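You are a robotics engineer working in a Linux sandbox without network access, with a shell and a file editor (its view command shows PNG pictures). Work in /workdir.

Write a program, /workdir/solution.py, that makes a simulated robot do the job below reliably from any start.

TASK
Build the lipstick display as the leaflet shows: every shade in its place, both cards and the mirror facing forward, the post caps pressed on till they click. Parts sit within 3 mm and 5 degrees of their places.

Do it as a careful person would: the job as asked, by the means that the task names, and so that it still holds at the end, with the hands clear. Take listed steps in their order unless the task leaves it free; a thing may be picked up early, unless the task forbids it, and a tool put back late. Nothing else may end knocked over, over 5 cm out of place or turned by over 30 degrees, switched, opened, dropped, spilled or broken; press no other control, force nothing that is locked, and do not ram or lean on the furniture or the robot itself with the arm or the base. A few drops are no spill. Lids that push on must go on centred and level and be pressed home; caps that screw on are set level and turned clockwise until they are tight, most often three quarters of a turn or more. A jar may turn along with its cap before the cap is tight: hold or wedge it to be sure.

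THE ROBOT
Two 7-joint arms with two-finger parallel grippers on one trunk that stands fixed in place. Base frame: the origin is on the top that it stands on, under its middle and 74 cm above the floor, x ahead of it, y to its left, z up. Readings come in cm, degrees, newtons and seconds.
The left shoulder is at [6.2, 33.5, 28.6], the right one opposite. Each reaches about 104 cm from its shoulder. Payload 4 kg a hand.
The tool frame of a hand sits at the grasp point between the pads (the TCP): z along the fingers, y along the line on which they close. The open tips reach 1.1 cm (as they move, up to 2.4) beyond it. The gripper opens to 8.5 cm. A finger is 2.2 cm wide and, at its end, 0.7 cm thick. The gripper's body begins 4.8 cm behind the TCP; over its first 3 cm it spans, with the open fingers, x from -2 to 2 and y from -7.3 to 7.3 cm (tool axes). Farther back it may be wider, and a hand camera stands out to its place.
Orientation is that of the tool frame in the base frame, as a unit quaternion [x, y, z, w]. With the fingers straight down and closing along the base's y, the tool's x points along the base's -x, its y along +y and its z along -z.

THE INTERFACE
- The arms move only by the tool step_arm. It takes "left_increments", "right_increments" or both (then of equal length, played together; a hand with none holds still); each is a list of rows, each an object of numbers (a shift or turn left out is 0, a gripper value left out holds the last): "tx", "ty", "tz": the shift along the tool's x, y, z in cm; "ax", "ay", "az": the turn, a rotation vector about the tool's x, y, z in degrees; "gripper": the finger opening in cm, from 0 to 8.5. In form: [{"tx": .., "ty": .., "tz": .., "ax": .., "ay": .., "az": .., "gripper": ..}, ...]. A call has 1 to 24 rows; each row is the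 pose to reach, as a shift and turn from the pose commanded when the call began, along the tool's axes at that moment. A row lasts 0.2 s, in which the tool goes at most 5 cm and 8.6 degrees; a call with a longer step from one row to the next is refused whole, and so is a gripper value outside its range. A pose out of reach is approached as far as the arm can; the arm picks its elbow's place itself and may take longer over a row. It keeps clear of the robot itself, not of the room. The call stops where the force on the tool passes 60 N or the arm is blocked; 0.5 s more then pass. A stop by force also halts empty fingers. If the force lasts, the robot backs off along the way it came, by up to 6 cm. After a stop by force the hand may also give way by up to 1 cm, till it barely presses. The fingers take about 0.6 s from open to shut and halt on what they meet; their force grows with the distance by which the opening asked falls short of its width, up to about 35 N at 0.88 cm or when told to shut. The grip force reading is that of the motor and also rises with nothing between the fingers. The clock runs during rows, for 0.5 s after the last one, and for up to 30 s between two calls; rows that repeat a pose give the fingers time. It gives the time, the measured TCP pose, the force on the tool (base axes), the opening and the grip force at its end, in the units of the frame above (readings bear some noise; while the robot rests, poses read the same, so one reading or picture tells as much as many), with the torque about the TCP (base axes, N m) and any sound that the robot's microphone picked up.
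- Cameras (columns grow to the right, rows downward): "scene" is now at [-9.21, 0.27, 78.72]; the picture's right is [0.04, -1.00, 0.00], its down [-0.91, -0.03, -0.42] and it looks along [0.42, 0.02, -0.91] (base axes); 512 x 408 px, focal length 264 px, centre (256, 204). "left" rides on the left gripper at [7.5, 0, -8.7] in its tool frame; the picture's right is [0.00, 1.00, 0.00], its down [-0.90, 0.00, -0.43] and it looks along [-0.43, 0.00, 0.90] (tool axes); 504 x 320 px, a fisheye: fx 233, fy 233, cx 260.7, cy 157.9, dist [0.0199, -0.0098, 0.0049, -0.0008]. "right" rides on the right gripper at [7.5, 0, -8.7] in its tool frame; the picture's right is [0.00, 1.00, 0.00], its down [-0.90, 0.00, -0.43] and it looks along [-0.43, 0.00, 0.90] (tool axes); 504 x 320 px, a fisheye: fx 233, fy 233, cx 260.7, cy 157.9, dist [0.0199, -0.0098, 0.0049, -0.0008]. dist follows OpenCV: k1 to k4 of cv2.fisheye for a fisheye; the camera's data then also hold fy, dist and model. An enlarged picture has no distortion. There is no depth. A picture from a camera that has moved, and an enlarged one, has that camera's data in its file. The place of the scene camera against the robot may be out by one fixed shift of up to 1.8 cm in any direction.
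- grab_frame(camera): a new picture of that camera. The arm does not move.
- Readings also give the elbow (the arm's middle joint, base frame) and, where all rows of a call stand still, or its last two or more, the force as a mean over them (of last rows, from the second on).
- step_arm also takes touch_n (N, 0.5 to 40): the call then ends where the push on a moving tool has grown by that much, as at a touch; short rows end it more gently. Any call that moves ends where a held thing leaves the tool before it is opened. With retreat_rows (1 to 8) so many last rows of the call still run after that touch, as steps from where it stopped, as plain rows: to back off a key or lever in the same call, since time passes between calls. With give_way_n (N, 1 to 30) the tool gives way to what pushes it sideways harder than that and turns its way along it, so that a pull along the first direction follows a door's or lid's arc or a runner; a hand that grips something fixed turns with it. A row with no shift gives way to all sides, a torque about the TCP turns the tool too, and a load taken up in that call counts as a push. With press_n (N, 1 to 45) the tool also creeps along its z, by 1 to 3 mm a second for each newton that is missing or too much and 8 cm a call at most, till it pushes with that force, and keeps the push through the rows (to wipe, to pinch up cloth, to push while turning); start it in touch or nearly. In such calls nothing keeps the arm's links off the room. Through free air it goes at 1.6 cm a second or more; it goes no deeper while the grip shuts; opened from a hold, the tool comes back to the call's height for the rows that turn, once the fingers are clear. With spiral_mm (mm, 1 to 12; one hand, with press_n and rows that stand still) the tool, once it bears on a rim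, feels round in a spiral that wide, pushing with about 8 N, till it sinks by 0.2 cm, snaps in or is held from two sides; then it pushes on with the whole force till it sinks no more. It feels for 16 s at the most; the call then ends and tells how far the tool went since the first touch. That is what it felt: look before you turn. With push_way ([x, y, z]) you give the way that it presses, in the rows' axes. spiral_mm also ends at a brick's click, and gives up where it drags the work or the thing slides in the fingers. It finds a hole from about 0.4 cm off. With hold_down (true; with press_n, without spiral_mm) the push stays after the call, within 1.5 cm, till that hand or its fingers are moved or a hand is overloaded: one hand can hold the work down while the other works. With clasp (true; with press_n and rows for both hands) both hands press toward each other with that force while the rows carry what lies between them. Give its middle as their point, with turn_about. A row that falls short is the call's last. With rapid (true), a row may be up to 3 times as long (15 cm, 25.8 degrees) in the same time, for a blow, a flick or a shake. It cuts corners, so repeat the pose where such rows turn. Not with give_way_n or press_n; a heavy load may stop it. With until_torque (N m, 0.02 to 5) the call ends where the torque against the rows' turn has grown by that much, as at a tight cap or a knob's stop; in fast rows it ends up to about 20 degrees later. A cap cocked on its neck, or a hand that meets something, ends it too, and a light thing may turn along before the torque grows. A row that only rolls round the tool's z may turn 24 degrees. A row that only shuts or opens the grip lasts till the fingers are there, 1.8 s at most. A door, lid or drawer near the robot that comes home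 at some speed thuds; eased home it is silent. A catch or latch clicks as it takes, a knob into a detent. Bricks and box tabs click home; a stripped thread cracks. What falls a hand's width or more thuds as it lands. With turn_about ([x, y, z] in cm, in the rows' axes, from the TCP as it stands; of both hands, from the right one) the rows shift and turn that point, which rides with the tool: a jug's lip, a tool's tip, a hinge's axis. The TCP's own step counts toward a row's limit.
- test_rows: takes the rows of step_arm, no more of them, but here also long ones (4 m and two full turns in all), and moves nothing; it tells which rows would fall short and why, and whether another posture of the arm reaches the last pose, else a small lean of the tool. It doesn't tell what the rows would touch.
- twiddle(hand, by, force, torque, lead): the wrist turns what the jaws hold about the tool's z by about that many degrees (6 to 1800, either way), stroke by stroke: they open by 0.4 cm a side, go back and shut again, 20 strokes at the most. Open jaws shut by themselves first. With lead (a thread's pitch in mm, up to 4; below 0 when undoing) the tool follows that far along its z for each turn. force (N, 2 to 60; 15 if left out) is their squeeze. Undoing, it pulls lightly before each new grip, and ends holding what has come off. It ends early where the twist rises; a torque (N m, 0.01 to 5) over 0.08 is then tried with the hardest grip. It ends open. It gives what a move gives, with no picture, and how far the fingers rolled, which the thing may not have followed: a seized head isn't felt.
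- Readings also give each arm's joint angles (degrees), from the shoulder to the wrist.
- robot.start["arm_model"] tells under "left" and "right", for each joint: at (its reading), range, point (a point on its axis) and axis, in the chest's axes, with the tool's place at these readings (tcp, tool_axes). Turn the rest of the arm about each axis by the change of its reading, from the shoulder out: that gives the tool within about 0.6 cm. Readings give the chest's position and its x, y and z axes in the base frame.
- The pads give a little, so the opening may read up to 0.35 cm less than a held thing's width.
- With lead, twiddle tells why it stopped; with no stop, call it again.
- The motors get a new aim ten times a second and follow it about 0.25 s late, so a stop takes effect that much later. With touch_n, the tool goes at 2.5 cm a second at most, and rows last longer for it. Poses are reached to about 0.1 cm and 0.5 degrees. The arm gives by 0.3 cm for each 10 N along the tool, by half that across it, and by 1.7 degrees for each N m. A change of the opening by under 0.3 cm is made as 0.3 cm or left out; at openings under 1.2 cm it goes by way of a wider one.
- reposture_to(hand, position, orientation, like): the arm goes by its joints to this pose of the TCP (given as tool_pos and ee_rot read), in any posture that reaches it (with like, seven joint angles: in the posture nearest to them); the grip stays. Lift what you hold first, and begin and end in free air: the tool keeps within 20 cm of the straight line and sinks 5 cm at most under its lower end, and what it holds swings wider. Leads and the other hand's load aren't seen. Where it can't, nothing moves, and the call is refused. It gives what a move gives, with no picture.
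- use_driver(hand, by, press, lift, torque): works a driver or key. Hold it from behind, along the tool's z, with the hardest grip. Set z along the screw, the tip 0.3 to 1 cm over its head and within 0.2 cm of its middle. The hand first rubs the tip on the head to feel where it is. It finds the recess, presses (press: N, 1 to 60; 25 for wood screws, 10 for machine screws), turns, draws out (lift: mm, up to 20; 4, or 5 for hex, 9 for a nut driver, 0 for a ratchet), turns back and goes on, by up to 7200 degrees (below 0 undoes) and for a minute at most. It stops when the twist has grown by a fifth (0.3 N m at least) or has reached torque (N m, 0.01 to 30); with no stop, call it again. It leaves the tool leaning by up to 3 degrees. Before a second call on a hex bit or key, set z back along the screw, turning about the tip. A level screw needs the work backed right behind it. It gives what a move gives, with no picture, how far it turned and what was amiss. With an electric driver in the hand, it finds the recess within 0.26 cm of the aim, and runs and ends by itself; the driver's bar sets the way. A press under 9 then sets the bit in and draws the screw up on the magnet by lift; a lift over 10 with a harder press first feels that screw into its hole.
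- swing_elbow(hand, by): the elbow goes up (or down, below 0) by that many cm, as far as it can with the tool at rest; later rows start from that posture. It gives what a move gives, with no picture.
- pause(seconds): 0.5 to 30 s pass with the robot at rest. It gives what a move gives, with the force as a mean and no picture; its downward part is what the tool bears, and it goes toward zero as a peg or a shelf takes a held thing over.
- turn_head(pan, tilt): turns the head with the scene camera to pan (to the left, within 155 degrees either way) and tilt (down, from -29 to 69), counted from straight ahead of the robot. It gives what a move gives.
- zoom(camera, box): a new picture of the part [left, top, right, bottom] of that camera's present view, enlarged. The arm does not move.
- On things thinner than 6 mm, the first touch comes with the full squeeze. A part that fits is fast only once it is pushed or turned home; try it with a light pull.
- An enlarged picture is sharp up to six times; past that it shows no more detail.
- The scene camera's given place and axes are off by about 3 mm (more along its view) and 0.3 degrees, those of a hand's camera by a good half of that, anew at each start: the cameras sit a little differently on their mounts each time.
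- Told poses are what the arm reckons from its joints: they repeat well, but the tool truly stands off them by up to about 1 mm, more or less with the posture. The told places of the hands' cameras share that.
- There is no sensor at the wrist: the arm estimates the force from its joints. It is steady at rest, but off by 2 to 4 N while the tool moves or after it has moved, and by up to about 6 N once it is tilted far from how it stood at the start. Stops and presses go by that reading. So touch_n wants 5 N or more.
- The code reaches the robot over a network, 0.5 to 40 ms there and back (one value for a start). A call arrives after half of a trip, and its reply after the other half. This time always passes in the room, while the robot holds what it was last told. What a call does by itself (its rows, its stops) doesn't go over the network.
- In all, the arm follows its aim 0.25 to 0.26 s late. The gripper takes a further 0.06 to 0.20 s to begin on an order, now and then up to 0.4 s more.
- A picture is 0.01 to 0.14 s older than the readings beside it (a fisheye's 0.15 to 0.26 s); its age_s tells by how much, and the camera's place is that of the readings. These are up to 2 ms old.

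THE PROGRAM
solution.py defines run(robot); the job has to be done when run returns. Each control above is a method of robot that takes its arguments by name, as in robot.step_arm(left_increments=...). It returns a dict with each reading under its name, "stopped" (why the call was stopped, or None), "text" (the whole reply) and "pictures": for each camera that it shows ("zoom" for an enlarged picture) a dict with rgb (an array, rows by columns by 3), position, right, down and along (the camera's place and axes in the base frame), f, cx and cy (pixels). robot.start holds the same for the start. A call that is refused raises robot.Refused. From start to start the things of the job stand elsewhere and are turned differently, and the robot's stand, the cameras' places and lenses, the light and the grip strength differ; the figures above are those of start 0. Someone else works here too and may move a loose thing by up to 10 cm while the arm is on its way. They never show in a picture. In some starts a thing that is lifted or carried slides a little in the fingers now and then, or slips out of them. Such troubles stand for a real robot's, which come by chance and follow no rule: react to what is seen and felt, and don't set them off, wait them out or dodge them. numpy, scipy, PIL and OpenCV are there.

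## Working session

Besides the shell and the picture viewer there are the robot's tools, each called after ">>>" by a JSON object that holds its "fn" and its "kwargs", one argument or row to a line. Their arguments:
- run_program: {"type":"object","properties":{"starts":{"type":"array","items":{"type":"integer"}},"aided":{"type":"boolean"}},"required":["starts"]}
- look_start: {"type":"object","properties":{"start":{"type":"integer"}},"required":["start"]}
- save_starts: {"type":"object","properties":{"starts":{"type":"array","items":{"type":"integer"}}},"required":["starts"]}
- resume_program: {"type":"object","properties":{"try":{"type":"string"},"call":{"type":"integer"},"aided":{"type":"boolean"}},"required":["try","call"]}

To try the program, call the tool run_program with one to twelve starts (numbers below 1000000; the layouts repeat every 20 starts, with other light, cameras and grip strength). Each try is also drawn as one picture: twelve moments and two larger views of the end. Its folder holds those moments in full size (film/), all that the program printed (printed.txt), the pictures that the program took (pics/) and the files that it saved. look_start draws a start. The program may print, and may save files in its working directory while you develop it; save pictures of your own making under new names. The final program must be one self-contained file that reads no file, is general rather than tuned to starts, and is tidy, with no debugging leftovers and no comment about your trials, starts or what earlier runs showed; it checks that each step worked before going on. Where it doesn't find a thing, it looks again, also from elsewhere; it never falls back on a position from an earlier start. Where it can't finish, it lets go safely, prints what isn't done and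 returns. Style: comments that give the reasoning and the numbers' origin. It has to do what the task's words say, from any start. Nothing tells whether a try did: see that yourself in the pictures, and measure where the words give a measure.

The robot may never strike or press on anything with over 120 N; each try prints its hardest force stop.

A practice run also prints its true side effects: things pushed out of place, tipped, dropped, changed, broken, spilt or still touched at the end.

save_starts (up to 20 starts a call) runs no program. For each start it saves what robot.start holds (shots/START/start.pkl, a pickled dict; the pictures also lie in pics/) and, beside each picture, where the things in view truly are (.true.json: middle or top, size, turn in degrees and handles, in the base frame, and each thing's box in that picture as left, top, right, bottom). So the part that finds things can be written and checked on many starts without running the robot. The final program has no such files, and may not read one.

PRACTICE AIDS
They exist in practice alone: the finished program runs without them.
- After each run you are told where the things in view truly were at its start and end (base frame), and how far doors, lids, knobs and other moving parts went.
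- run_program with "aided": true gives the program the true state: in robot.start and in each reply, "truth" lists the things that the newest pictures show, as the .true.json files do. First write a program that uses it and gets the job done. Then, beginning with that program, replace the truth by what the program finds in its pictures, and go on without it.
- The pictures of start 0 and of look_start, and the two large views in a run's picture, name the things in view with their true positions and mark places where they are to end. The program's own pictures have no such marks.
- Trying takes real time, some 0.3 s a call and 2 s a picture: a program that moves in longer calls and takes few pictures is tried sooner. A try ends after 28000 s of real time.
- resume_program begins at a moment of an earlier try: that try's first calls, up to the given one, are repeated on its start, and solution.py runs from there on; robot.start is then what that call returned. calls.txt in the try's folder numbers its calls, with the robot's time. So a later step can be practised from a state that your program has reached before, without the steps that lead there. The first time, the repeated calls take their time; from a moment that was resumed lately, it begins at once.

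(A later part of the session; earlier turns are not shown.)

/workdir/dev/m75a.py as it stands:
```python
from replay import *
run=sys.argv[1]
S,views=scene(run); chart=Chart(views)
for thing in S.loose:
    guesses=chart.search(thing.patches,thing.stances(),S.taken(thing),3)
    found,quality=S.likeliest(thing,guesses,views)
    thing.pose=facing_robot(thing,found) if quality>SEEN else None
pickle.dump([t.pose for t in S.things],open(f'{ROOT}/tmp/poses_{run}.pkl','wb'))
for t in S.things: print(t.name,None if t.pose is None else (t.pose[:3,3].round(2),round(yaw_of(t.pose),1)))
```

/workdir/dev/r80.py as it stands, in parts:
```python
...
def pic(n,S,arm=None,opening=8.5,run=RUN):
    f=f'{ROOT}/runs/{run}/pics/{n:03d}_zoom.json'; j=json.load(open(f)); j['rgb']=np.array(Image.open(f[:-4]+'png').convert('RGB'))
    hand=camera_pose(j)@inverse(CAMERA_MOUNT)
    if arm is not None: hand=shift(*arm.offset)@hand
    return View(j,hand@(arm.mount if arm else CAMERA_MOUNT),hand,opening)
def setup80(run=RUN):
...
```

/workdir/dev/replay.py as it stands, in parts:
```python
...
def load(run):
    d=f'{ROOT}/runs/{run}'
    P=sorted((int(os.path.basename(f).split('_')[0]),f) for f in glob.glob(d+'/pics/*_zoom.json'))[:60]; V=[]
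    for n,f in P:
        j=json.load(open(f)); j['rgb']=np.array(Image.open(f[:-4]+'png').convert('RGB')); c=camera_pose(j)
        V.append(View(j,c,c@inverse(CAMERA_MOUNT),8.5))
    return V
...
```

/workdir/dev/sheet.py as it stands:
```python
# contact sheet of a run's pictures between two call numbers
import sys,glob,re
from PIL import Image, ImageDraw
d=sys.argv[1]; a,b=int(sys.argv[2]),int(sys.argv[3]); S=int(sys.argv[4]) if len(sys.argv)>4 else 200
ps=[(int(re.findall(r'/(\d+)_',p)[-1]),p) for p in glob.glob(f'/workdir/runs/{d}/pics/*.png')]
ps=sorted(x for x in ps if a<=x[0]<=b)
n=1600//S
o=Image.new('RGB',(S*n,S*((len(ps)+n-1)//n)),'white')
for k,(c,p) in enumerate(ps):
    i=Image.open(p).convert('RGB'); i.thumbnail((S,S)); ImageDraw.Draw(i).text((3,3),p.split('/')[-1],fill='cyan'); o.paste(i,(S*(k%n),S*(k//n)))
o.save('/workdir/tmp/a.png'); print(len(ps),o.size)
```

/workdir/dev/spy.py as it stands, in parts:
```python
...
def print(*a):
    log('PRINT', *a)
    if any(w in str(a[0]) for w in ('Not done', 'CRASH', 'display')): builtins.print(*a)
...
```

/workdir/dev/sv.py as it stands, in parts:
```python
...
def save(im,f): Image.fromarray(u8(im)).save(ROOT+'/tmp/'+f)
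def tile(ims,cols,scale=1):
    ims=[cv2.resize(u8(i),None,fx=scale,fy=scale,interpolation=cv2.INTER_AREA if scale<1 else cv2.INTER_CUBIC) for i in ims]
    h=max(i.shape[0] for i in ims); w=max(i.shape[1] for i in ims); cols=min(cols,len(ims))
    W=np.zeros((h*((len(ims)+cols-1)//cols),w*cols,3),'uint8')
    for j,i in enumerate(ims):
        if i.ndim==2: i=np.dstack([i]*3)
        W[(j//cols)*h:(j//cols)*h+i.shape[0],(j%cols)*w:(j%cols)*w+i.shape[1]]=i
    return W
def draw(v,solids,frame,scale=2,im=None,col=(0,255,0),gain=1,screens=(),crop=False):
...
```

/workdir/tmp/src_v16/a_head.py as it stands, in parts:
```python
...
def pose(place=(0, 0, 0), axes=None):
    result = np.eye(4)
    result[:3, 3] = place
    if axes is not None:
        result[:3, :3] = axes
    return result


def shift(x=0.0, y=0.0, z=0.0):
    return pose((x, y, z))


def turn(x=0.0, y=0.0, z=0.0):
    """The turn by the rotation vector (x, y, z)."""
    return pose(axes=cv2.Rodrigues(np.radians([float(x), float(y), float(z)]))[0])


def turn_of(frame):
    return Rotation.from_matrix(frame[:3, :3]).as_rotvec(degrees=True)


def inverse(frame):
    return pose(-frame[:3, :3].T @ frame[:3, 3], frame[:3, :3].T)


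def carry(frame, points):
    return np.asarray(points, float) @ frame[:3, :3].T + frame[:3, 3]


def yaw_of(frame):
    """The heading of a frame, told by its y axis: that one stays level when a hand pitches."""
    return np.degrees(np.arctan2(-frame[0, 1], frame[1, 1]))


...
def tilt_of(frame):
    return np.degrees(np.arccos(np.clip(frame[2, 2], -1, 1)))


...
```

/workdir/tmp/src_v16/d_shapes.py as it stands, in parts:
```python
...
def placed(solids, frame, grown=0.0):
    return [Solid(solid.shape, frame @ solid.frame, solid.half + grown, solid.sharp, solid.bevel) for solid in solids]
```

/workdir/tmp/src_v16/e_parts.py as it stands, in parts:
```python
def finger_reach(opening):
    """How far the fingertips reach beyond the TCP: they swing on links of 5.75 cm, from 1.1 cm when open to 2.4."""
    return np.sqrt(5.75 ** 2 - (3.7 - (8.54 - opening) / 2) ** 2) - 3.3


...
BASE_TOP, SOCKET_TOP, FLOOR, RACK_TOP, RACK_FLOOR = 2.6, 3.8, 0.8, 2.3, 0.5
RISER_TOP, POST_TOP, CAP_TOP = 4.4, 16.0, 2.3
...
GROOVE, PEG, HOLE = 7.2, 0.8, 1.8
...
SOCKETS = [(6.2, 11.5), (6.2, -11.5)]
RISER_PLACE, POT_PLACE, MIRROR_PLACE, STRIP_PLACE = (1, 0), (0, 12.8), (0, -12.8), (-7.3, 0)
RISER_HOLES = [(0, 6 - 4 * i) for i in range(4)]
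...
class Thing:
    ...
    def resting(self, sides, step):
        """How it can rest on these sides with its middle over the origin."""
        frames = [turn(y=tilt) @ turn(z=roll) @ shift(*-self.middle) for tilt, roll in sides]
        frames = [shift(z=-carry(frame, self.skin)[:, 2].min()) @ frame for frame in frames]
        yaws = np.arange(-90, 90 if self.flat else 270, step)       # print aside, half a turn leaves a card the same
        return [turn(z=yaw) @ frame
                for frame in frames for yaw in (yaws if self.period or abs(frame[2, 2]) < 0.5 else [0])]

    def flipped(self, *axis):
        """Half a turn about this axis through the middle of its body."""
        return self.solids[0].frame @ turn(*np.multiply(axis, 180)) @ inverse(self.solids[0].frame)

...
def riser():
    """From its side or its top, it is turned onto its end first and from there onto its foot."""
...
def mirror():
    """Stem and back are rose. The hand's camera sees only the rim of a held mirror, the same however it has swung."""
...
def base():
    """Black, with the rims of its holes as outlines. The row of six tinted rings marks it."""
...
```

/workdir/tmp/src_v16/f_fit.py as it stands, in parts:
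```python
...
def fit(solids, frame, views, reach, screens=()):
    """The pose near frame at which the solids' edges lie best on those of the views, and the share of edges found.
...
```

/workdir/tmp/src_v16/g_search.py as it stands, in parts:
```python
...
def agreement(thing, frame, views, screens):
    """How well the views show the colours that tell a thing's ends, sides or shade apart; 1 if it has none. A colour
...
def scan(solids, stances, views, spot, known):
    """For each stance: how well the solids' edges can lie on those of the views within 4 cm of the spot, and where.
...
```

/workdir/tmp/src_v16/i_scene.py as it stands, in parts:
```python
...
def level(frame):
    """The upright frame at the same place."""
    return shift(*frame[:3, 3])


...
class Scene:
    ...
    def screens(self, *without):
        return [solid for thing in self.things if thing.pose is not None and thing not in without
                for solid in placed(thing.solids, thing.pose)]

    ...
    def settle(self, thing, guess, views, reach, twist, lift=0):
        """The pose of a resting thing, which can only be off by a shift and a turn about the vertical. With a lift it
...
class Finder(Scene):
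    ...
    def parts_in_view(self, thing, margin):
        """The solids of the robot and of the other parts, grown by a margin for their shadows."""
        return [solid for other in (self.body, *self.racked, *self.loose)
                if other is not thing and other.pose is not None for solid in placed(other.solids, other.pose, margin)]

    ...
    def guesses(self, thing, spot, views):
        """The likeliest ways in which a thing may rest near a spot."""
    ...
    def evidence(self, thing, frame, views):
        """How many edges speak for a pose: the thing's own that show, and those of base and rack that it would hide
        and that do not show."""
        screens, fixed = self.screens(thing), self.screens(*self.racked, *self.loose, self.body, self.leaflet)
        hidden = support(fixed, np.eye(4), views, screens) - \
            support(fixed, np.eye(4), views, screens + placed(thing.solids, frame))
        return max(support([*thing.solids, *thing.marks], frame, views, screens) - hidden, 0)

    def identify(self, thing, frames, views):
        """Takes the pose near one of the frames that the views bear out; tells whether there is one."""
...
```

View /workdir/tmp/a.png

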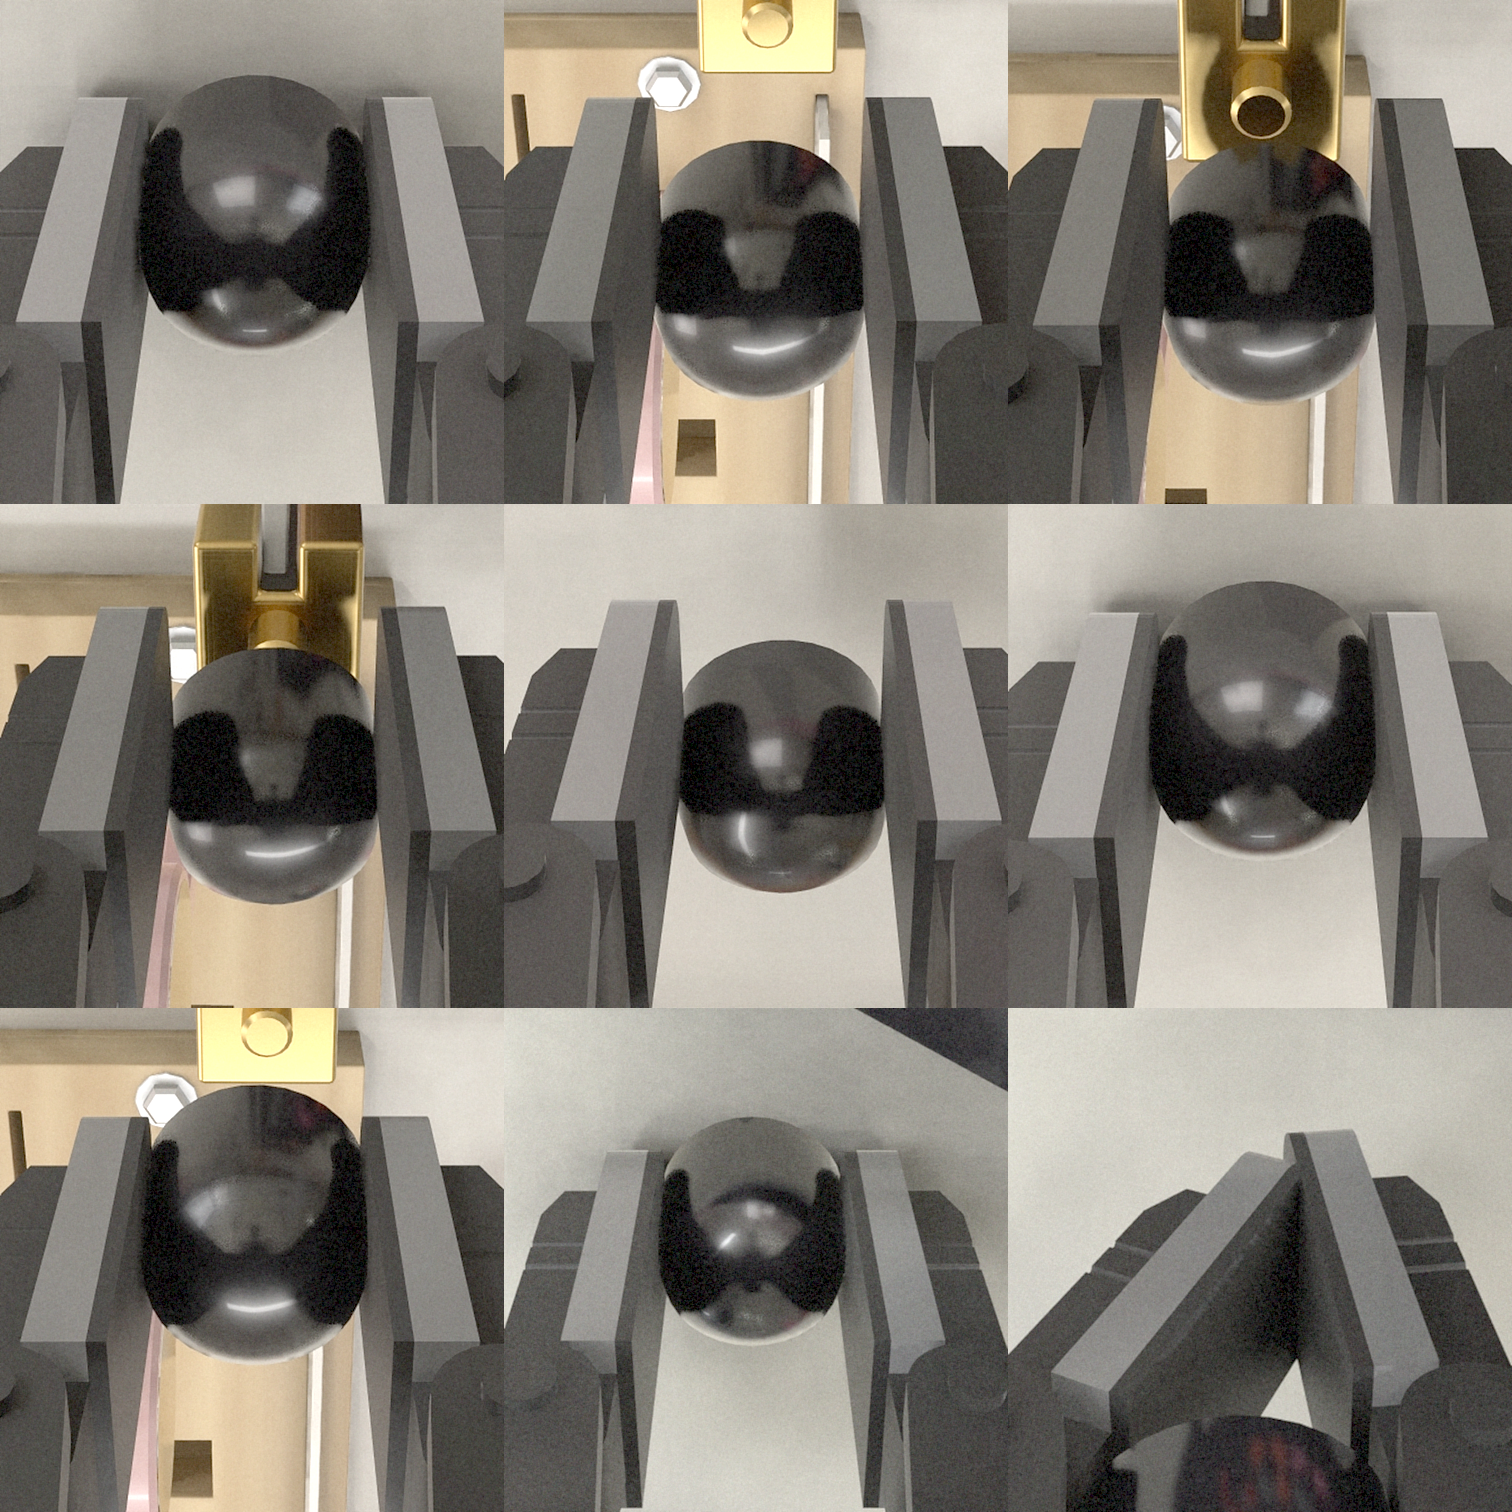

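```bash
cd /workdir/dev && cat > r80c.py <<'EOF'
from r80 import *
def ps(F): return f"{F[:3,3].round(2)} yaw {yaw_of(F):.1f} tilt {tilt_of(F):.1f}"
def built(B,upto):
    b=B.base.pose
    for p,s,y in zip(B.posts,SOCKETS,(0,180)): p.pose=b@shift(*s,FLOOR)@turn(z=y)
    B.header.pose=b@shift(6.2,0,FLOOR+POST_TOP-GROOVE); B.caps[0].pose=B.posts[0].pose@shift(z=POST_TOP)
    if upto>0:
        B.riser.pose=b@shift(*RISER_PLACE,FLOOR); B.mirror.pose=b@shift(*MIRROR_PLACE,FLOOR)
        for g,h in zip(B.glosses,RISER_HOLES): g.pose=B.riser.pose@shift(*h,RISER_TOP-HOLE)
if __name__=='__main__':
  B=setup80(); built(B,1); s=B.strip; home=s.pose; s.pose=None
  for arm in B.arms:
    V=[pic(n,B,arm) for n in (1359,1367,1375)]
    f,q=B.settle(s,home,V,.5,6,.6); print(arm.side,ps(f),q)
    for ax in ((0,0,0),(0,1,0),(1,0,0),(0,0,1)):
        t=f@s.flipped(*ax); print('   ',ax,ps(t),B.agreement(s,t,V))
    spot=carry(home,s.middle)[:2]
    ok=B.identify(s,[home]+B.guesses(s,spot,V),V); print(ok,s.pose is not None and ps(s.pose)); s.pose=None
EOF
python3 r80c.py
```

```text
left [37.8  31.34  0.47] yaw -0.1 tilt 1.4 0.9329026067858086
    (0, 0, 0) [37.8  31.34  0.47] yaw -0.1 tilt 1.4 0.6553057
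    (0, 1, 0) [37.7  31.35  4.27] yaw -0.1 tilt 178.6 0.6958824
    (1, 0, 0) [37.7  31.35  4.27] yaw 179.9 tilt 178.6 0.7556941
    (0, 0, 1) [37.8  31.34  0.47] yaw 179.9 tilt 1.4 0.4518548
True [37.7  31.35  4.27] yaw 179.9 tilt 179.4
right [38.01 31.34  0.35] yaw 0.7 tilt 1.2 0.7804704741259539
    (0, 0, 0) [38.01 31.34  0.35] yaw 0.7 tilt 1.2 0.6976893
    (0, 1, 0) [37.96 31.28  4.15] yaw 0.7 tilt 178.8 0.64845765
    (1, 0, 0) [37.96 31.28  4.15] yaw -179.3 tilt 178.8 0.7201553
    (0, 0, 1) [38.01 31.34  0.35] yaw -179.3 tilt 1.2 0.51674587
True [37.96 31.34  0.35] yaw 0.7 tilt 0.9
```

```bash
cd /workdir/dev && cat > r80d.py <<'EOF'
from r80c import *
B=setup80(); built(B,0); c=B.caps[1]; home=c.pose; c.pose=None; ims=[]
for ns in ((865,873,881),(1046,1054,1062)):
  for arm in B.arms:
    V=[pic(n,B,arm) for n in ns]
    spot=home[:2,3] if ns[0]<1000 else np.array([23.3,3.3])
    gs=B.guesses(c,spot,V)
    for g in gs[:10]:
        f,q=B.settle(c,g,V,.5,6,.6); print('    ',ps(g),'->',ps(f),round(q,2),round(B.agreement(c,f,V),2),round(B.evidence(c,f,V),1))
    ok=B.identify(c,[home]+gs,V); print(ns,arm.side,ok,c.pose is not None and ps(c.pose))
    if ok:
        pickle.dump(c.pose,open(f'{ROOT}/tmp/cap80.pkl','wb'))
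        ims+=[draw(v,c.solids,c.pose,gain=2.5,crop=60) for v in V]
    c.pose=None
save(tile(ims,3),'a.png')
EOF
python3 r80d.py
```

```text
     [23.82  2.96  1.2 ] yaw 180.0 tilt 90.0 -> [24.15  3.08  1.75] yaw -177.1 tilt 90.0 0.37 0.78 0
     [22.83  4.02  1.2 ] yaw -75.0 tilt 90.0 -> [23.    3.79  1.19] yaw -77.1 tilt 90.0 0.45 0.81 0
     [23.12  2.96  0.  ] yaw -0.0 tilt 0.0 -> [23.23  2.96 -0.02] yaw -0.0 tilt 1.2 0.46 0.86 0
     [23.78  2.87  1.2 ] yaw 165.0 tilt 90.0 -> [23.78  2.89  1.46] yaw 166.0 tilt 90.0 0.38 0.74 0
     [23.12  4.06  1.2 ] yaw -90.0 tilt 90.0 -> [23.25  3.85  1.02] yaw -91.0 tilt 90.0 0.43 0.84 0
     [22.06  2.67  1.2 ] yaw 15.0 tilt 90.0 -> [22.16  2.64  0.56] yaw 18.4 tilt 90.0 0.37 0.83 0
     [22.17  2.61  1.2 ] yaw 30.0 tilt 90.0 -> [22.24  2.58  0.9 ] yaw 33.3 tilt 90.0 0.39 0.79 0
     [23.87  2.61  1.2 ] yaw 150.0 tilt 90.0 -> [24.08  2.68  1.02] yaw 147.8 tilt 90.0 0.38 0.84 0
     [22.34  2.38  1.2 ] yaw 45.0 tilt 90.0 -> [22.53  1.94  1.07] yaw 49.3 tilt 90.0 0.37 0.77 0
     [23.12  3.16  2.2 ] yaw -0.0 tilt 180.0 -> [23.06  3.14  1.8 ] yaw -0.0 tilt 177.1 0.34 0.77 0
(865, 873, 881) left False False
     [23.03  4.22  1.2 ] yaw -75.0 tilt 90.0 -> [23.12  4.27  1.21] yaw -79.4 tilt 90.0 0.49 0.78 3.1
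     [23.32  3.36  0.  ] yaw -0.0 tilt 0.0 -> [23.33  3.38  0.31] yaw -0.0 tilt 0.1 0.44 0.86 0
     [24.02  3.36  1.2 ] yaw 180.0 tilt 90.0 -> [23.99  3.56  1.42] yaw 178.3 tilt 90.0 0.43 0.75 0
     [22.37  3.01  1.2 ] yaw 30.0 tilt 90.0 -> [22.31  3.03  0.99] yaw 28.5 tilt 90.0 0.38 0.8 0
     [23.78  3.27  1.2 ] yaw 165.0 tilt 90.0 -> [23.82  3.25  1.29] yaw 166.1 tilt 90.0 0.4 0.68 0
     [23.12  4.46  1.2 ] yaw -90.0 tilt 90.0 -> [23.34  4.3   1.1 ] yaw -90.6 tilt 90.0 0.47 0.83 0
     [22.26  3.27  1.2 ] yaw 15.0 tilt 90.0 -> [22.26  3.28  1.11] yaw 14.8 tilt 90.0 0.43 0.83 0
     [22.57  2.61  1.2 ] yaw 60.0 tilt 90.0 -> [22.75  2.28  1.09] yaw 59.4 tilt 90.0 0.43 0.75 0
     [22.54  2.78  1.2 ] yaw 45.0 tilt 90.0 -> [22.59  2.42  1.12] yaw 47.5 tilt 90.0 0.39 0.76 0
     [24.07  3.01  1.2 ] yaw 150.0 tilt 90.0 -> [24.27  3.15  1.03] yaw 151.0 tilt 90.0 0.41 0.84 0
(865, 873, 881) right False False
     [23.1  2.9  0. ] yaw -0.0 tilt 0.0 -> [23.18  2.95  0.09] yaw -0.0 tilt 1.9 0.44 0.84 0
     [22.82  3.96  1.2 ] yaw -75.0 tilt 90.0 -> [22.9   3.83  1.03] yaw -74.0 tilt 90.0 0.43 0.79 0
     [24.   3.1  1.2] yaw 180.0 tilt 90.0 -> [23.9   3.06  1.26] yaw 177.0 tilt 90.0 0.4 0.73 0
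     [24.36  3.18  1.2 ] yaw -165.0 tilt 90.0 -> [24.29  3.05  0.7 ] yaw -167.6 tilt 90.0 0.44 0.86 0
     [23.1  4.   1.2] yaw -90.0 tilt 90.0 -> [23.14  3.92  1.11] yaw -90.7 tilt 90.0 0.45 0.79 0
     [23.76  3.02  1.2 ] yaw 165.0 tilt 90.0 -> [24.01  2.92  0.85] yaw 167.5 tilt 90.0 0.42 0.75 0
     [22.35  2.55  1.2 ] yaw 30.0 tilt 90.0 -> [22.37  2.63  0.84] yaw 32.2 tilt 90.0 0.36 0.81 0
     [24.05  2.55  1.2 ] yaw 150.0 tilt 90.0 -> [23.88  2.52  0.78] yaw 149.1 tilt 90.0 0.38 0.77 0
     [22.04  2.82  1.2 ] yaw 15.0 tilt 90.0 -> [21.98  2.83  1.05] yaw 12.2 tilt 90.0 0.39 0.71 0
     [23.1  3.3  2.2] yaw -0.0 tilt 180.0 -> [23.09  3.25  2.1 ] yaw -0.0 tilt 177.8 0.36 0.75 0
(1046, 1054, 1062) left False False
     [23.3  3.3  0. ] yaw -0.0 tilt 0.0 -> [23.27  3.37  0.21] yaw -0.0 tilt 0.3 0.5 0.83 6.4
     [23.8  3.5  1.2] yaw 180.0 tilt 90.0 -> [24.09  3.47  0.9 ] yaw 177.0 tilt 90.0 0.46 0.73 0
     [23.02  4.36  1.2 ] yaw -75.0 tilt 90.0 -> [23.1   4.23  0.94] yaw -72.5 tilt 90.0 0.41 0.82 0
     [24.36  3.58  1.2 ] yaw -165.0 tilt 90.0 -> [24.52  3.5   0.98] yaw -163.1 tilt 90.0 0.43 0.86 0
     [23.96  3.42  1.2 ] yaw 165.0 tilt 90.0 -> [23.93  3.22  1.17] yaw 164.8 tilt 90.0 0.37 0.7 0
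     [23.1  4.4  1.2] yaw -90.0 tilt 90.0 -> [23.33  4.26  1.02] yaw -90.5 tilt 90.0 0.4 0.8 0
     [22.24  3.22  1.2 ] yaw 15.0 tilt 90.0 -> [22.07  3.23  1.1 ] yaw 13.8 tilt 90.0 0.36 0.67 0
     [23.3  3.5  2.2] yaw -0.0 tilt 180.0 -> [23.33  3.33  1.66] yaw -0.0 tilt 177.3 0.37 0.83 0
     [22.35  3.15  1.2 ] yaw 30.0 tilt 90.0 -> [22.53  3.12  1.11] yaw 31.5 tilt 90.0 0.38 0.78 0
     [24.05  3.15  1.2 ] yaw 150.0 tilt 90.0 -> [24.06  3.19  1.31] yaw 150.8 tilt 90.0 0.39 0.76 0
(1046, 1054, 1062) right False FalseTraceback (most recent call last):
  File "/workdir/dev/r80d.py", line 15, in <module>
    save(tile(ims,3),'a.png')
         ~~~~^^^^^^^
  File "/workdir/dev/sv.py", line 24, in tile
    h=max(i.shape[0] for i in ims); w=max(i.shape[1] for i in ims); cols=min(cols,len(ims))
ValueError: max() iterable argument is empty
```

```bash
cd /workdir/dev && cat > r80e.py <<'EOF'
from r80c import *
B=setup80(); built(B,0); c=B.caps[1]; home=c.pose; c.pose=None; ims=[]; arm=B.arms[1]
for ns in ((865,873,881),(1046,1054,1062)):
    V=[pic(n,B,arm) for n in ns]; res=[]
    for tilt in (105,120,135,150):
        for yaw in range(-120,61,20):
            g=shift(23.2,3.3,1.2)@turn(z=yaw)@turn(y=tilt)@shift(z=-1.1)
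            fr=level(g@shift(z=1.1))@turn(z=yaw)
            f,q=fit(placed(c.solids,inverse(fr)@g),fr,V,(.5,.5,.3,0,10,12),B.screens(c)); f=f@inverse(fr)@g
            res.append((q,f))
    res.sort(key=lambda r:-r[0])
    for q,f in res[:4]: print(ps(f),round(q,2),round(B.evidence(c,f,V),1),carry(f,c.middle))
    ims+=[draw(v,c.solids,res[0][1],gain=2.5,crop=60,scale=3) for v in V]
    # where do the 142 stances rank?
    st=c.resting([(0,0),*c.sides],15); found=scan(c.solids,st,V,np.array([23.3,3.3]),B.parts_in_view(c,.1)); found.sort(key=lambda g:-g[0])
    for i,(s,f) in enumerate(found):
        if i<4 or abs(tilt_of(f)-142)<1 and i<40: print('   ',i,round(s,1),ps(f),carry(f,c.middle).round(1))
save(tile(ims,3),'a.png')
EOF
python3 r80e.py
```

```text
[23.12  4.26  1.47] yaw -79.6 tilt 106.9 0.73 123.8 [23.31   3.225  1.146]
[23.12  4.25  1.46] yaw -76.0 tilt 108.0 0.59 79.0 [23.369  3.232  1.122]
[23.33  4.28  1.39] yaw -89.0 tilt 105.3 0.46 0 [23.352  3.217  1.103]
[22.97  4.17  1.63] yaw -65.0 tilt 115.2 0.44 0 [23.392  3.272  1.157]
    0 4.4 [23.3  3.3  0. ] yaw -0.0 tilt 0.0 [23.3  3.3  1.1]
    1 4.1 [24.   3.5  1.2] yaw 180.0 tilt 90.0 [22.9  3.5  1.2]
    2 4.1 [23.76  3.22  1.2 ] yaw 165.0 tilt 90.0 [22.7  3.5  1.2]
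    3 3.9 [22.55  2.55  1.2 ] yaw 60.0 tilt 90.0 [23.1  3.5  1.2]
    23 -0.0 [23.02  3.7   2.47] yaw -0.0 tilt 142.0 [23.7  3.7  1.6]
[23.11  4.26  1.47] yaw -78.8 tilt 106.4 0.74 127.3 [23.312  3.227  1.158]
[23.12  4.25  1.43] yaw -80.3 tilt 107.1 0.65 126.8 [23.293  3.217  1.11 ]
[23.22  4.26  1.46] yaw -86.0 tilt 107.9 0.52 22.6 [23.297  3.214  1.126]
[23.39  3.92  2.03] yaw -100.5 tilt 144.2 0.42 0 [23.274  3.289  1.138]
    0 5.2 [23.8  3.5  1.2] yaw 180.0 tilt 90.0 [22.7  3.5  1.2]
    1 4.5 [23.96  3.42  1.2 ] yaw 165.0 tilt 90.0 [22.9  3.7  1.2]
    2 4.3 [23.3  3.3  0. ] yaw -0.0 tilt 0.0 [23.3  3.3  1.1]
    3 4.0 [23.02  4.36  1.2 ] yaw -75.0 tilt 90.0 [23.3  3.3  1.2]
    22 0.8 [23.02  3.7   2.47] yaw -0.0 tilt 142.0 [23.7  3.7  1.6]
```

View /workdir/tmp/a.png

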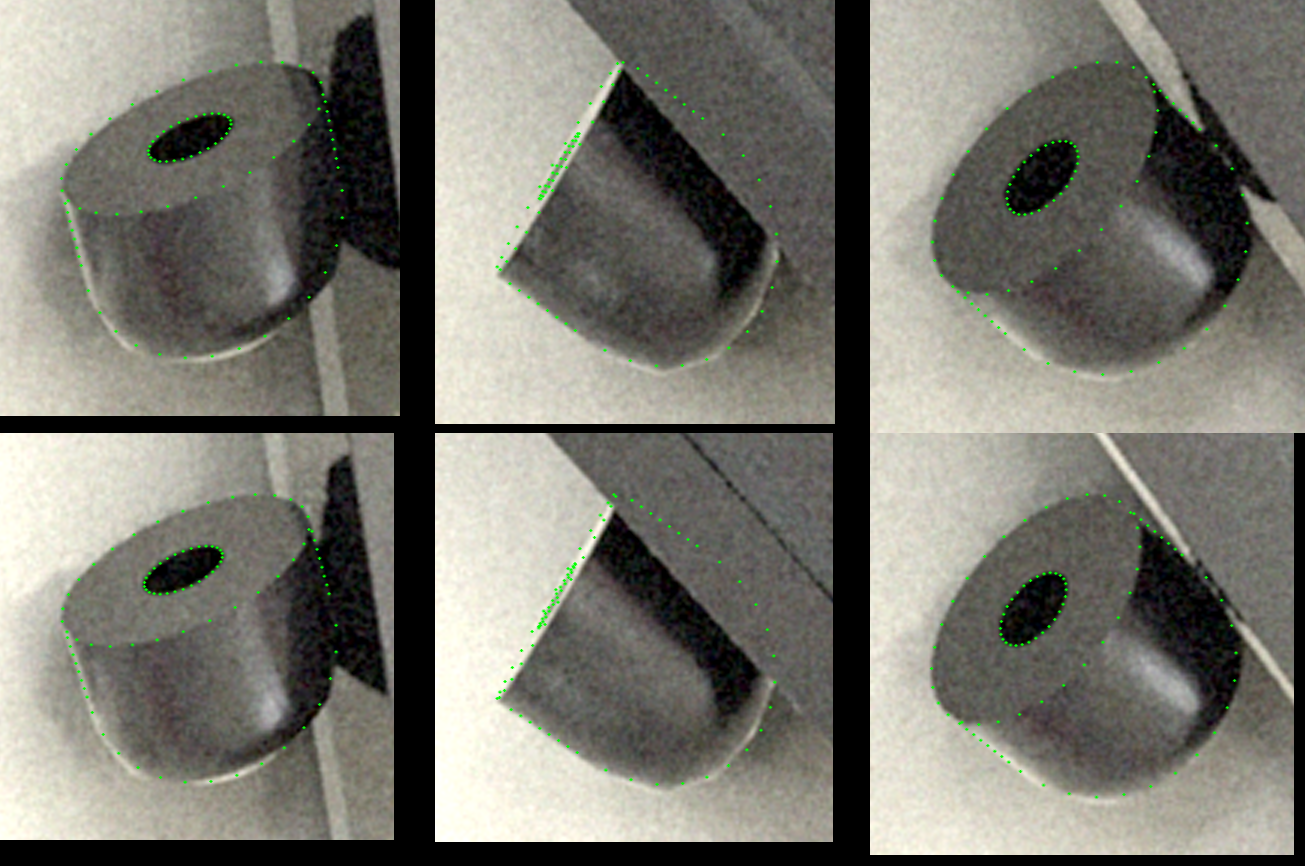

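```bash
cd /workdir/dev && python3 m75a.py 066_start73 | tail -2 && python3 - <<'EOF'
import glob,json,re
import numpy as np
for run in ('066_start73',):
    for f in sorted(glob.glob(f'/workdir/runs/{run}/pics/*_zoom.json'),key=lambda f:int(re.findall(r'/(\d+)_zoom',f)[0])):
        n=int(re.findall(r'/(\d+)_zoom',f)[0])
        if 420<n<520 or 690<n<860: j=json.load(open(f)); print(n,np.round(j['position'],0),round(j['f']),end='; ')
EOF
cd /workdir; python3 dev/sheet.py 066_start73 430 530 200
```

```text
post cap (array([52.37, 47.36,  0.  ]), np.float64(-0.0))
post cap (array([21.45, 57.29,  0.  ]), np.float64(-0.0))
421 [29. 19. 34.] 365; 425 [29. 19. 33.] 303; 430 [29. 19. 33.] 303; 434 [29. 19. 34.] 317; 435 [29. 19. 34.] 355; 440 [29. 19. 31.] 303; 443 [29. 19. 25.] 316; 454 [22. 19. 33.] 397; 464 [60. 49. 21.] 1355; 468 [60. 49. 15.] 1149; 472 [60. 49. 11.] 886; 476 [60. 49. 11.] 1088; 486 [29. 13. 32.] 1253; 489 [29. 13. 30.] 1240; 490 [29. 13. 30.] 577; 495 [29. 13. 30.] 1252; 499 [29. 13. 30.] 1235; 500 [29. 13. 30.] 576; 505 [29. 13. 30.] 1250; 509 [29. 13. 30.] 1235; 510 [29. 13. 30.] 576; 515 [29. 13. 29.] 1235; 694 [29. 13. 30.] 1166; 695 [29. 13. 30.] 551; 700 [29. 13. 29.] 1181; 704 [29. 13. 29.] 1166; 705 [29. 13. 29.] 546; 710 [29. 13. 29.] 1166; 719 [60. 49. 14.] 1166; 726 [60. 49. 19.] 1369; 735 [60. 49. 21.] 1355; 739 [59. 49. 15.] 1312; 743 [59. 49. 11.] 1018; 747 [59. 49. 11.] 1227; 757 [29. 13. 32.] 1242; 760 [29. 13. 30.] 1278; 761 [29. 13. 30.] 590; 767 [29. 13. 29.] 1278; 771 [29. 13. 36.] 1363; 793 [25. 64. 21.] 1355; 797 [25. 64. 15.] 1044; 801 [25. 64. 11.] 824; 805 [25. 64. 11.] 1012; 816 [ 29. -10.  33.] 1242; 820 [ 29. -10.  30.] 1242; 821 [ 29. -10.  30.] 578; 827 [ 29. -10.  28.] 1242; 831 [ 29. -10.  35.] 1367; 856 [-2. 57. 18.] 478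; 24 (1600, 600)
```

View /workdir/tmp/a.png

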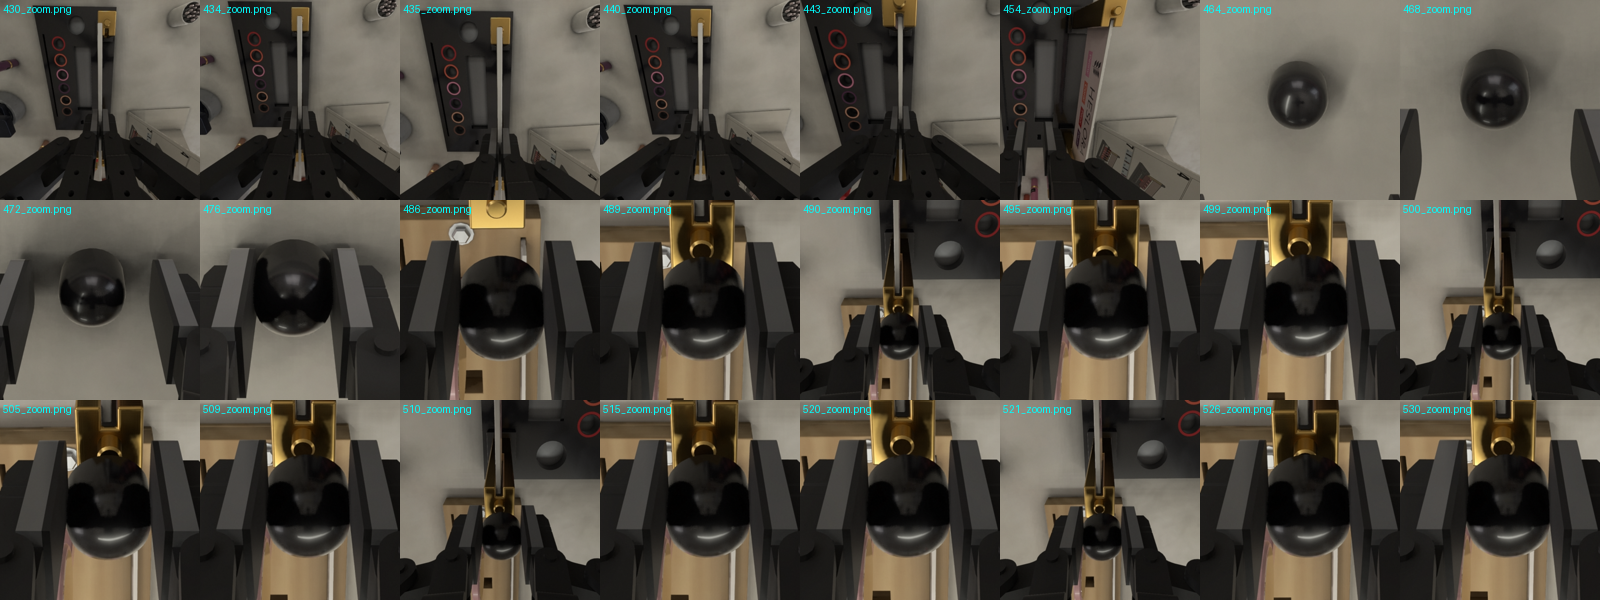

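```bash
cd /workdir/dev && cat > r80f.py <<'EOF'
from r80c import *
ims=[]
for run,first,others in (('068_start80',472,(472,482,485,495,505,706,715)),('068_start80',769,(769,778,781,788)),('066_start73',476,(476,486,489,499,509,719)),('066_start73',747,(747,757,760,767)),('066_start73',805,(805,816,820,827))):
    B=setup80(run); built(B,0); arm=B.arms[0]; c=B.caps[0]; c.pose=None
    v=pic(first,B,arm,2.4,run); g=shift(*v.hand[:2,3]); f,q=B.settle(c,g,[v],.3,0); grip=inverse(v.hand)@f
    for n in others:
        v=pic(n,B,arm,2.4,run); pose0=v.hand@grip
        pads=level(v.hand@shift(z=finger_reach(2.4)-.9))@turn(z=yaw_of(v.hand)); sits=inverse(pads)@pose0; solids=placed(c.solids,sits); scr=B.screens()
        out=f'{run} {n}:'
        def show(F,q): d=inverse(pads)@F; return f' | {d[:3,3].round(2)} {turn_of(d)[1]:.1f} q {q:.2f}'
        F,q=fit(solids,pads,[v],(0,.1,1/12,.3,0,.2),scr); out+=show(F,q)
        F,q=fit(solids,pads,[v],(0,0,1,0,0,0),scr); F,q=fit(solids,F,[v],(0,.1,1/12,.3,0,.2),scr); out+=show(F,q)
        F,q=fit(solids,pads,[v],(1.1,0,1,0,0,0),scr); F,q=fit(solids,F,[v],(.09,.1,1/12,.3,0,.2),scr); out+=show(F,q)
        if n in (482,486,778): ims.append(draw(v,solids,F,gain=2,scale=1))
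        F,q=fit(solids,F,[v],(.2,.1,.2,0,12,0),scr); out+=show(F,q)
        print(out)
save(tile(ims,3),'a.png')
EOF
python3 r80f.py
```

```text
068_start80 472: | [-0.  0.  0.] -0.0 q 0.80 | [-0. -0. -0.] 0.0 q 0.76 | [ 0.01 -0.   -0.02] 0.0 q 0.80 | [-0.02 -0.   -0.02] -3.1 q 0.80
068_start80 482: | [ 0.   -0.05 -0.03] -0.0 q 0.51 | [ 0.   -0.11 -0.14] -0.0 q 0.55 | [ 0.14 -0.1  -0.37] 0.0 q 0.60 | [ 0.2  -0.1  -0.46] -2.2 q 0.63
068_start80 485: | [ 0.   -0.11  0.07] -0.0 q 0.51 | [ 0.   -0.   -0.34] 0.0 q 0.45 | [ 0.34 -0.01 -0.44] -0.0 q 0.54 | [ 0.55 -0.06 -0.6 ] -8.7 q 0.59
068_start80 495: | [ 0.    0.11 -0.03] 0.0 q 0.48 | [-0.  -0.   0.6] 0.0 q 0.58 | [ 0.12  0.06 -0.58] -0.0 q 0.52 | [ 0.19  0.07 -0.81] 9.8 q 0.51
068_start80 505: | [ 0.   -0.08  0.02] -0.0 q 0.39 | [ 0.    0.1  -0.29] 0.0 q 0.57 | [ 0.38  0.01 -0.5 ] 0.0 q 0.58 | [ 0.43  0.   -0.56] 3.2 q 0.58
068_start80 706: | [ 0.    0.05 -0.04] 0.0 q 0.43 | [ 0.    0.1  -0.15] 0.0 q 0.59 | [-0.35 -0.03  0.35] 0.0 q 0.51 | [-0.39  0.05  0.51] 1.4 q 0.48
068_start80 715: | [ 0.   -0.04  0.03] -0.0 q 0.34 | [ 0.    0.03 -1.02] 0.0 q 0.40 | [ 1.15  0.01 -0.61] -0.0 q 0.83 | [ 1.22  0.   -0.66] 5.8 q 0.88
068_start80 769: | [ 0.    0.03 -0.  ] -0.0 q 0.76 | [0.   0.03 0.  ] 0.0 q 0.76 | [ 0.07  0.04 -0.11] 0.0 q 0.82 | [ 0.04  0.04 -0.08] -1.3 q 0.82
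068_start80 778: | [0.   0.04 0.01] 0.0 q 0.85 | [0.   0.04 0.01] -0.0 q 0.85 | [-0.08  0.04  0.18] -0.0 q 0.84 | [-0.06  0.04  0.06] -3.1 q 0.88
068_start80 781: | [0.   0.04 0.01] 0.0 q 0.86 | [0.   0.04 0.01] 0.0 q 0.86 | [ 0.01  0.04 -0.  ] -0.0 q 0.88 | [-0.03  0.04  0.04] -1.8 q 0.87
068_start80 788: | [0.   0.05 0.  ] 0.0 q 0.82 | [0.   0.04 0.  ] -0.0 q 0.82 | [ 0.01  0.04 -0.  ] -0.0 q 0.82 | [ 0.    0.05 -0.  ] -0.6 q 0.83
066_start73 476: | [ 0. -0. -0.] 0.0 q 0.84 | [ 0.  0. -0.] -0.0 q 0.83 | [-0.11  0.    0.22] -0.0 q 0.88 | [-0.09  0.    0.19] 1.4 q 0.84
066_start73 486: | [ 0.   -0.09 -0.05] -0.0 q 0.56 | [ 0.   -0.02  0.5 ] -0.0 q 0.30 | [-0.19 -0.11  0.22] -0.0 q 0.57 | [-0.15 -0.14  0.19] 2.8 q 0.67
066_start73 489: | [ 0.   -0.1  -0.03] 0.0 q 0.48 | [0.   0.12 0.65] 0.0 q 0.61 | [ 1.16 -0.04 -0.6 ] 0.0 q 0.85 | [ 1.16 -0.04 -0.59] 3.7 q 0.84
066_start73 499: | [ 0.   -0.04  0.03] 0.0 q 0.40 | [ 0.   -0.02 -0.06] 0.0 q 0.44 | [0.21 0.   0.46] -0.0 q 0.63 | [0.17 0.08 0.51] 17.3 q 0.53
066_start73 509: | [ 0.   -0.09  0.02] -0.0 q 0.47 | [0.   0.1  0.64] 0.0 q 0.50 | [-0.35 -0.01  0.33] -0.0 q 0.43 | [-0.3   0.02  0.26] -2.2 q 0.61
066_start73 719: | [ 0.   -0.08  0.06] -0.0 q 0.43 | [-0.    0.13  0.39] 0.0 q 0.52 | [ 0.84 -0.05  1.01] 0.0 q 0.33 | [ 1.13 -0.07  1.04] 2.6 q 0.42
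066_start73 747: | [ 0.   -0.01 -0.01] 0.0 q 0.80 | [ 0.   -0.01 -0.01] -0.0 q 0.81 | [-0.09 -0.01  0.17] -0.0 q 0.90 | [-0.09 -0.01  0.18] 0.0 q 0.90
066_start73 757: | [ 0.   -0.04 -0.04] 0.0 q 0.50 | [ 0.   -0.   -0.44] 0.0 q 0.88 | [-0.11 -0.   -0.21] 0.0 q 0.90 | [-0.12 -0.   -0.2 ] -0.5 q 0.90
066_start73 760: | [ 0.   -0.04 -0.02] -0.0 q 0.52 | [ 0.   -0.01 -0.44] 0.0 q 0.87 | [-0.1  -0.01 -0.24] -0.0 q 0.86 | [ 0.01 -0.03 -0.35] 7.3 q 0.82
066_start73 767: | [ 0.   -0.04 -0.12] 0.0 q 0.54 | [ 0.   -0.02 -0.44] -0.0 q 0.83 | [-0.12 -0.01 -0.21] -0.0 q 0.80 | [-0.03 -0.03 -0.31] 4.3 q 0.79
066_start73 805: | [ 0.  0. -0.] 0.0 q 0.80 | [ 0. -0. -0.] 0.0 q 0.80 | [ 0.01 -0.   -0.02] -0.0 q 0.80 | [ 0.02  0.   -0.02] 0.4 q 0.81
066_start73 816: | [-0.    0.    0.04] -0.0 q 0.90 | [ 0.   -0.    0.03] 0.0 q 0.91 | [-0.13 -0.01  0.27] 0.0 q 0.92 | [-0.15 -0.    0.3 ] -1.1 q 0.92
066_start73 820: | [ 0.   -0.    0.03] 0.0 q 0.90 | [0.   0.   0.03] 0.0 q 0.90 | [-0.12 -0.01  0.27] 0.0 q 0.92 | [-0.22  0.01  0.37] -3.2 q 0.93
066_start73 827: | [ 0.   -0.01  0.03] 0.0 q 0.83 | [ 0.   -0.01  0.02] 0.0 q 0.84 | [-0.17 -0.04  0.32] 0.0 q 0.85 | [-0.13 -0.04  0.28] 3.6 q 0.86
```

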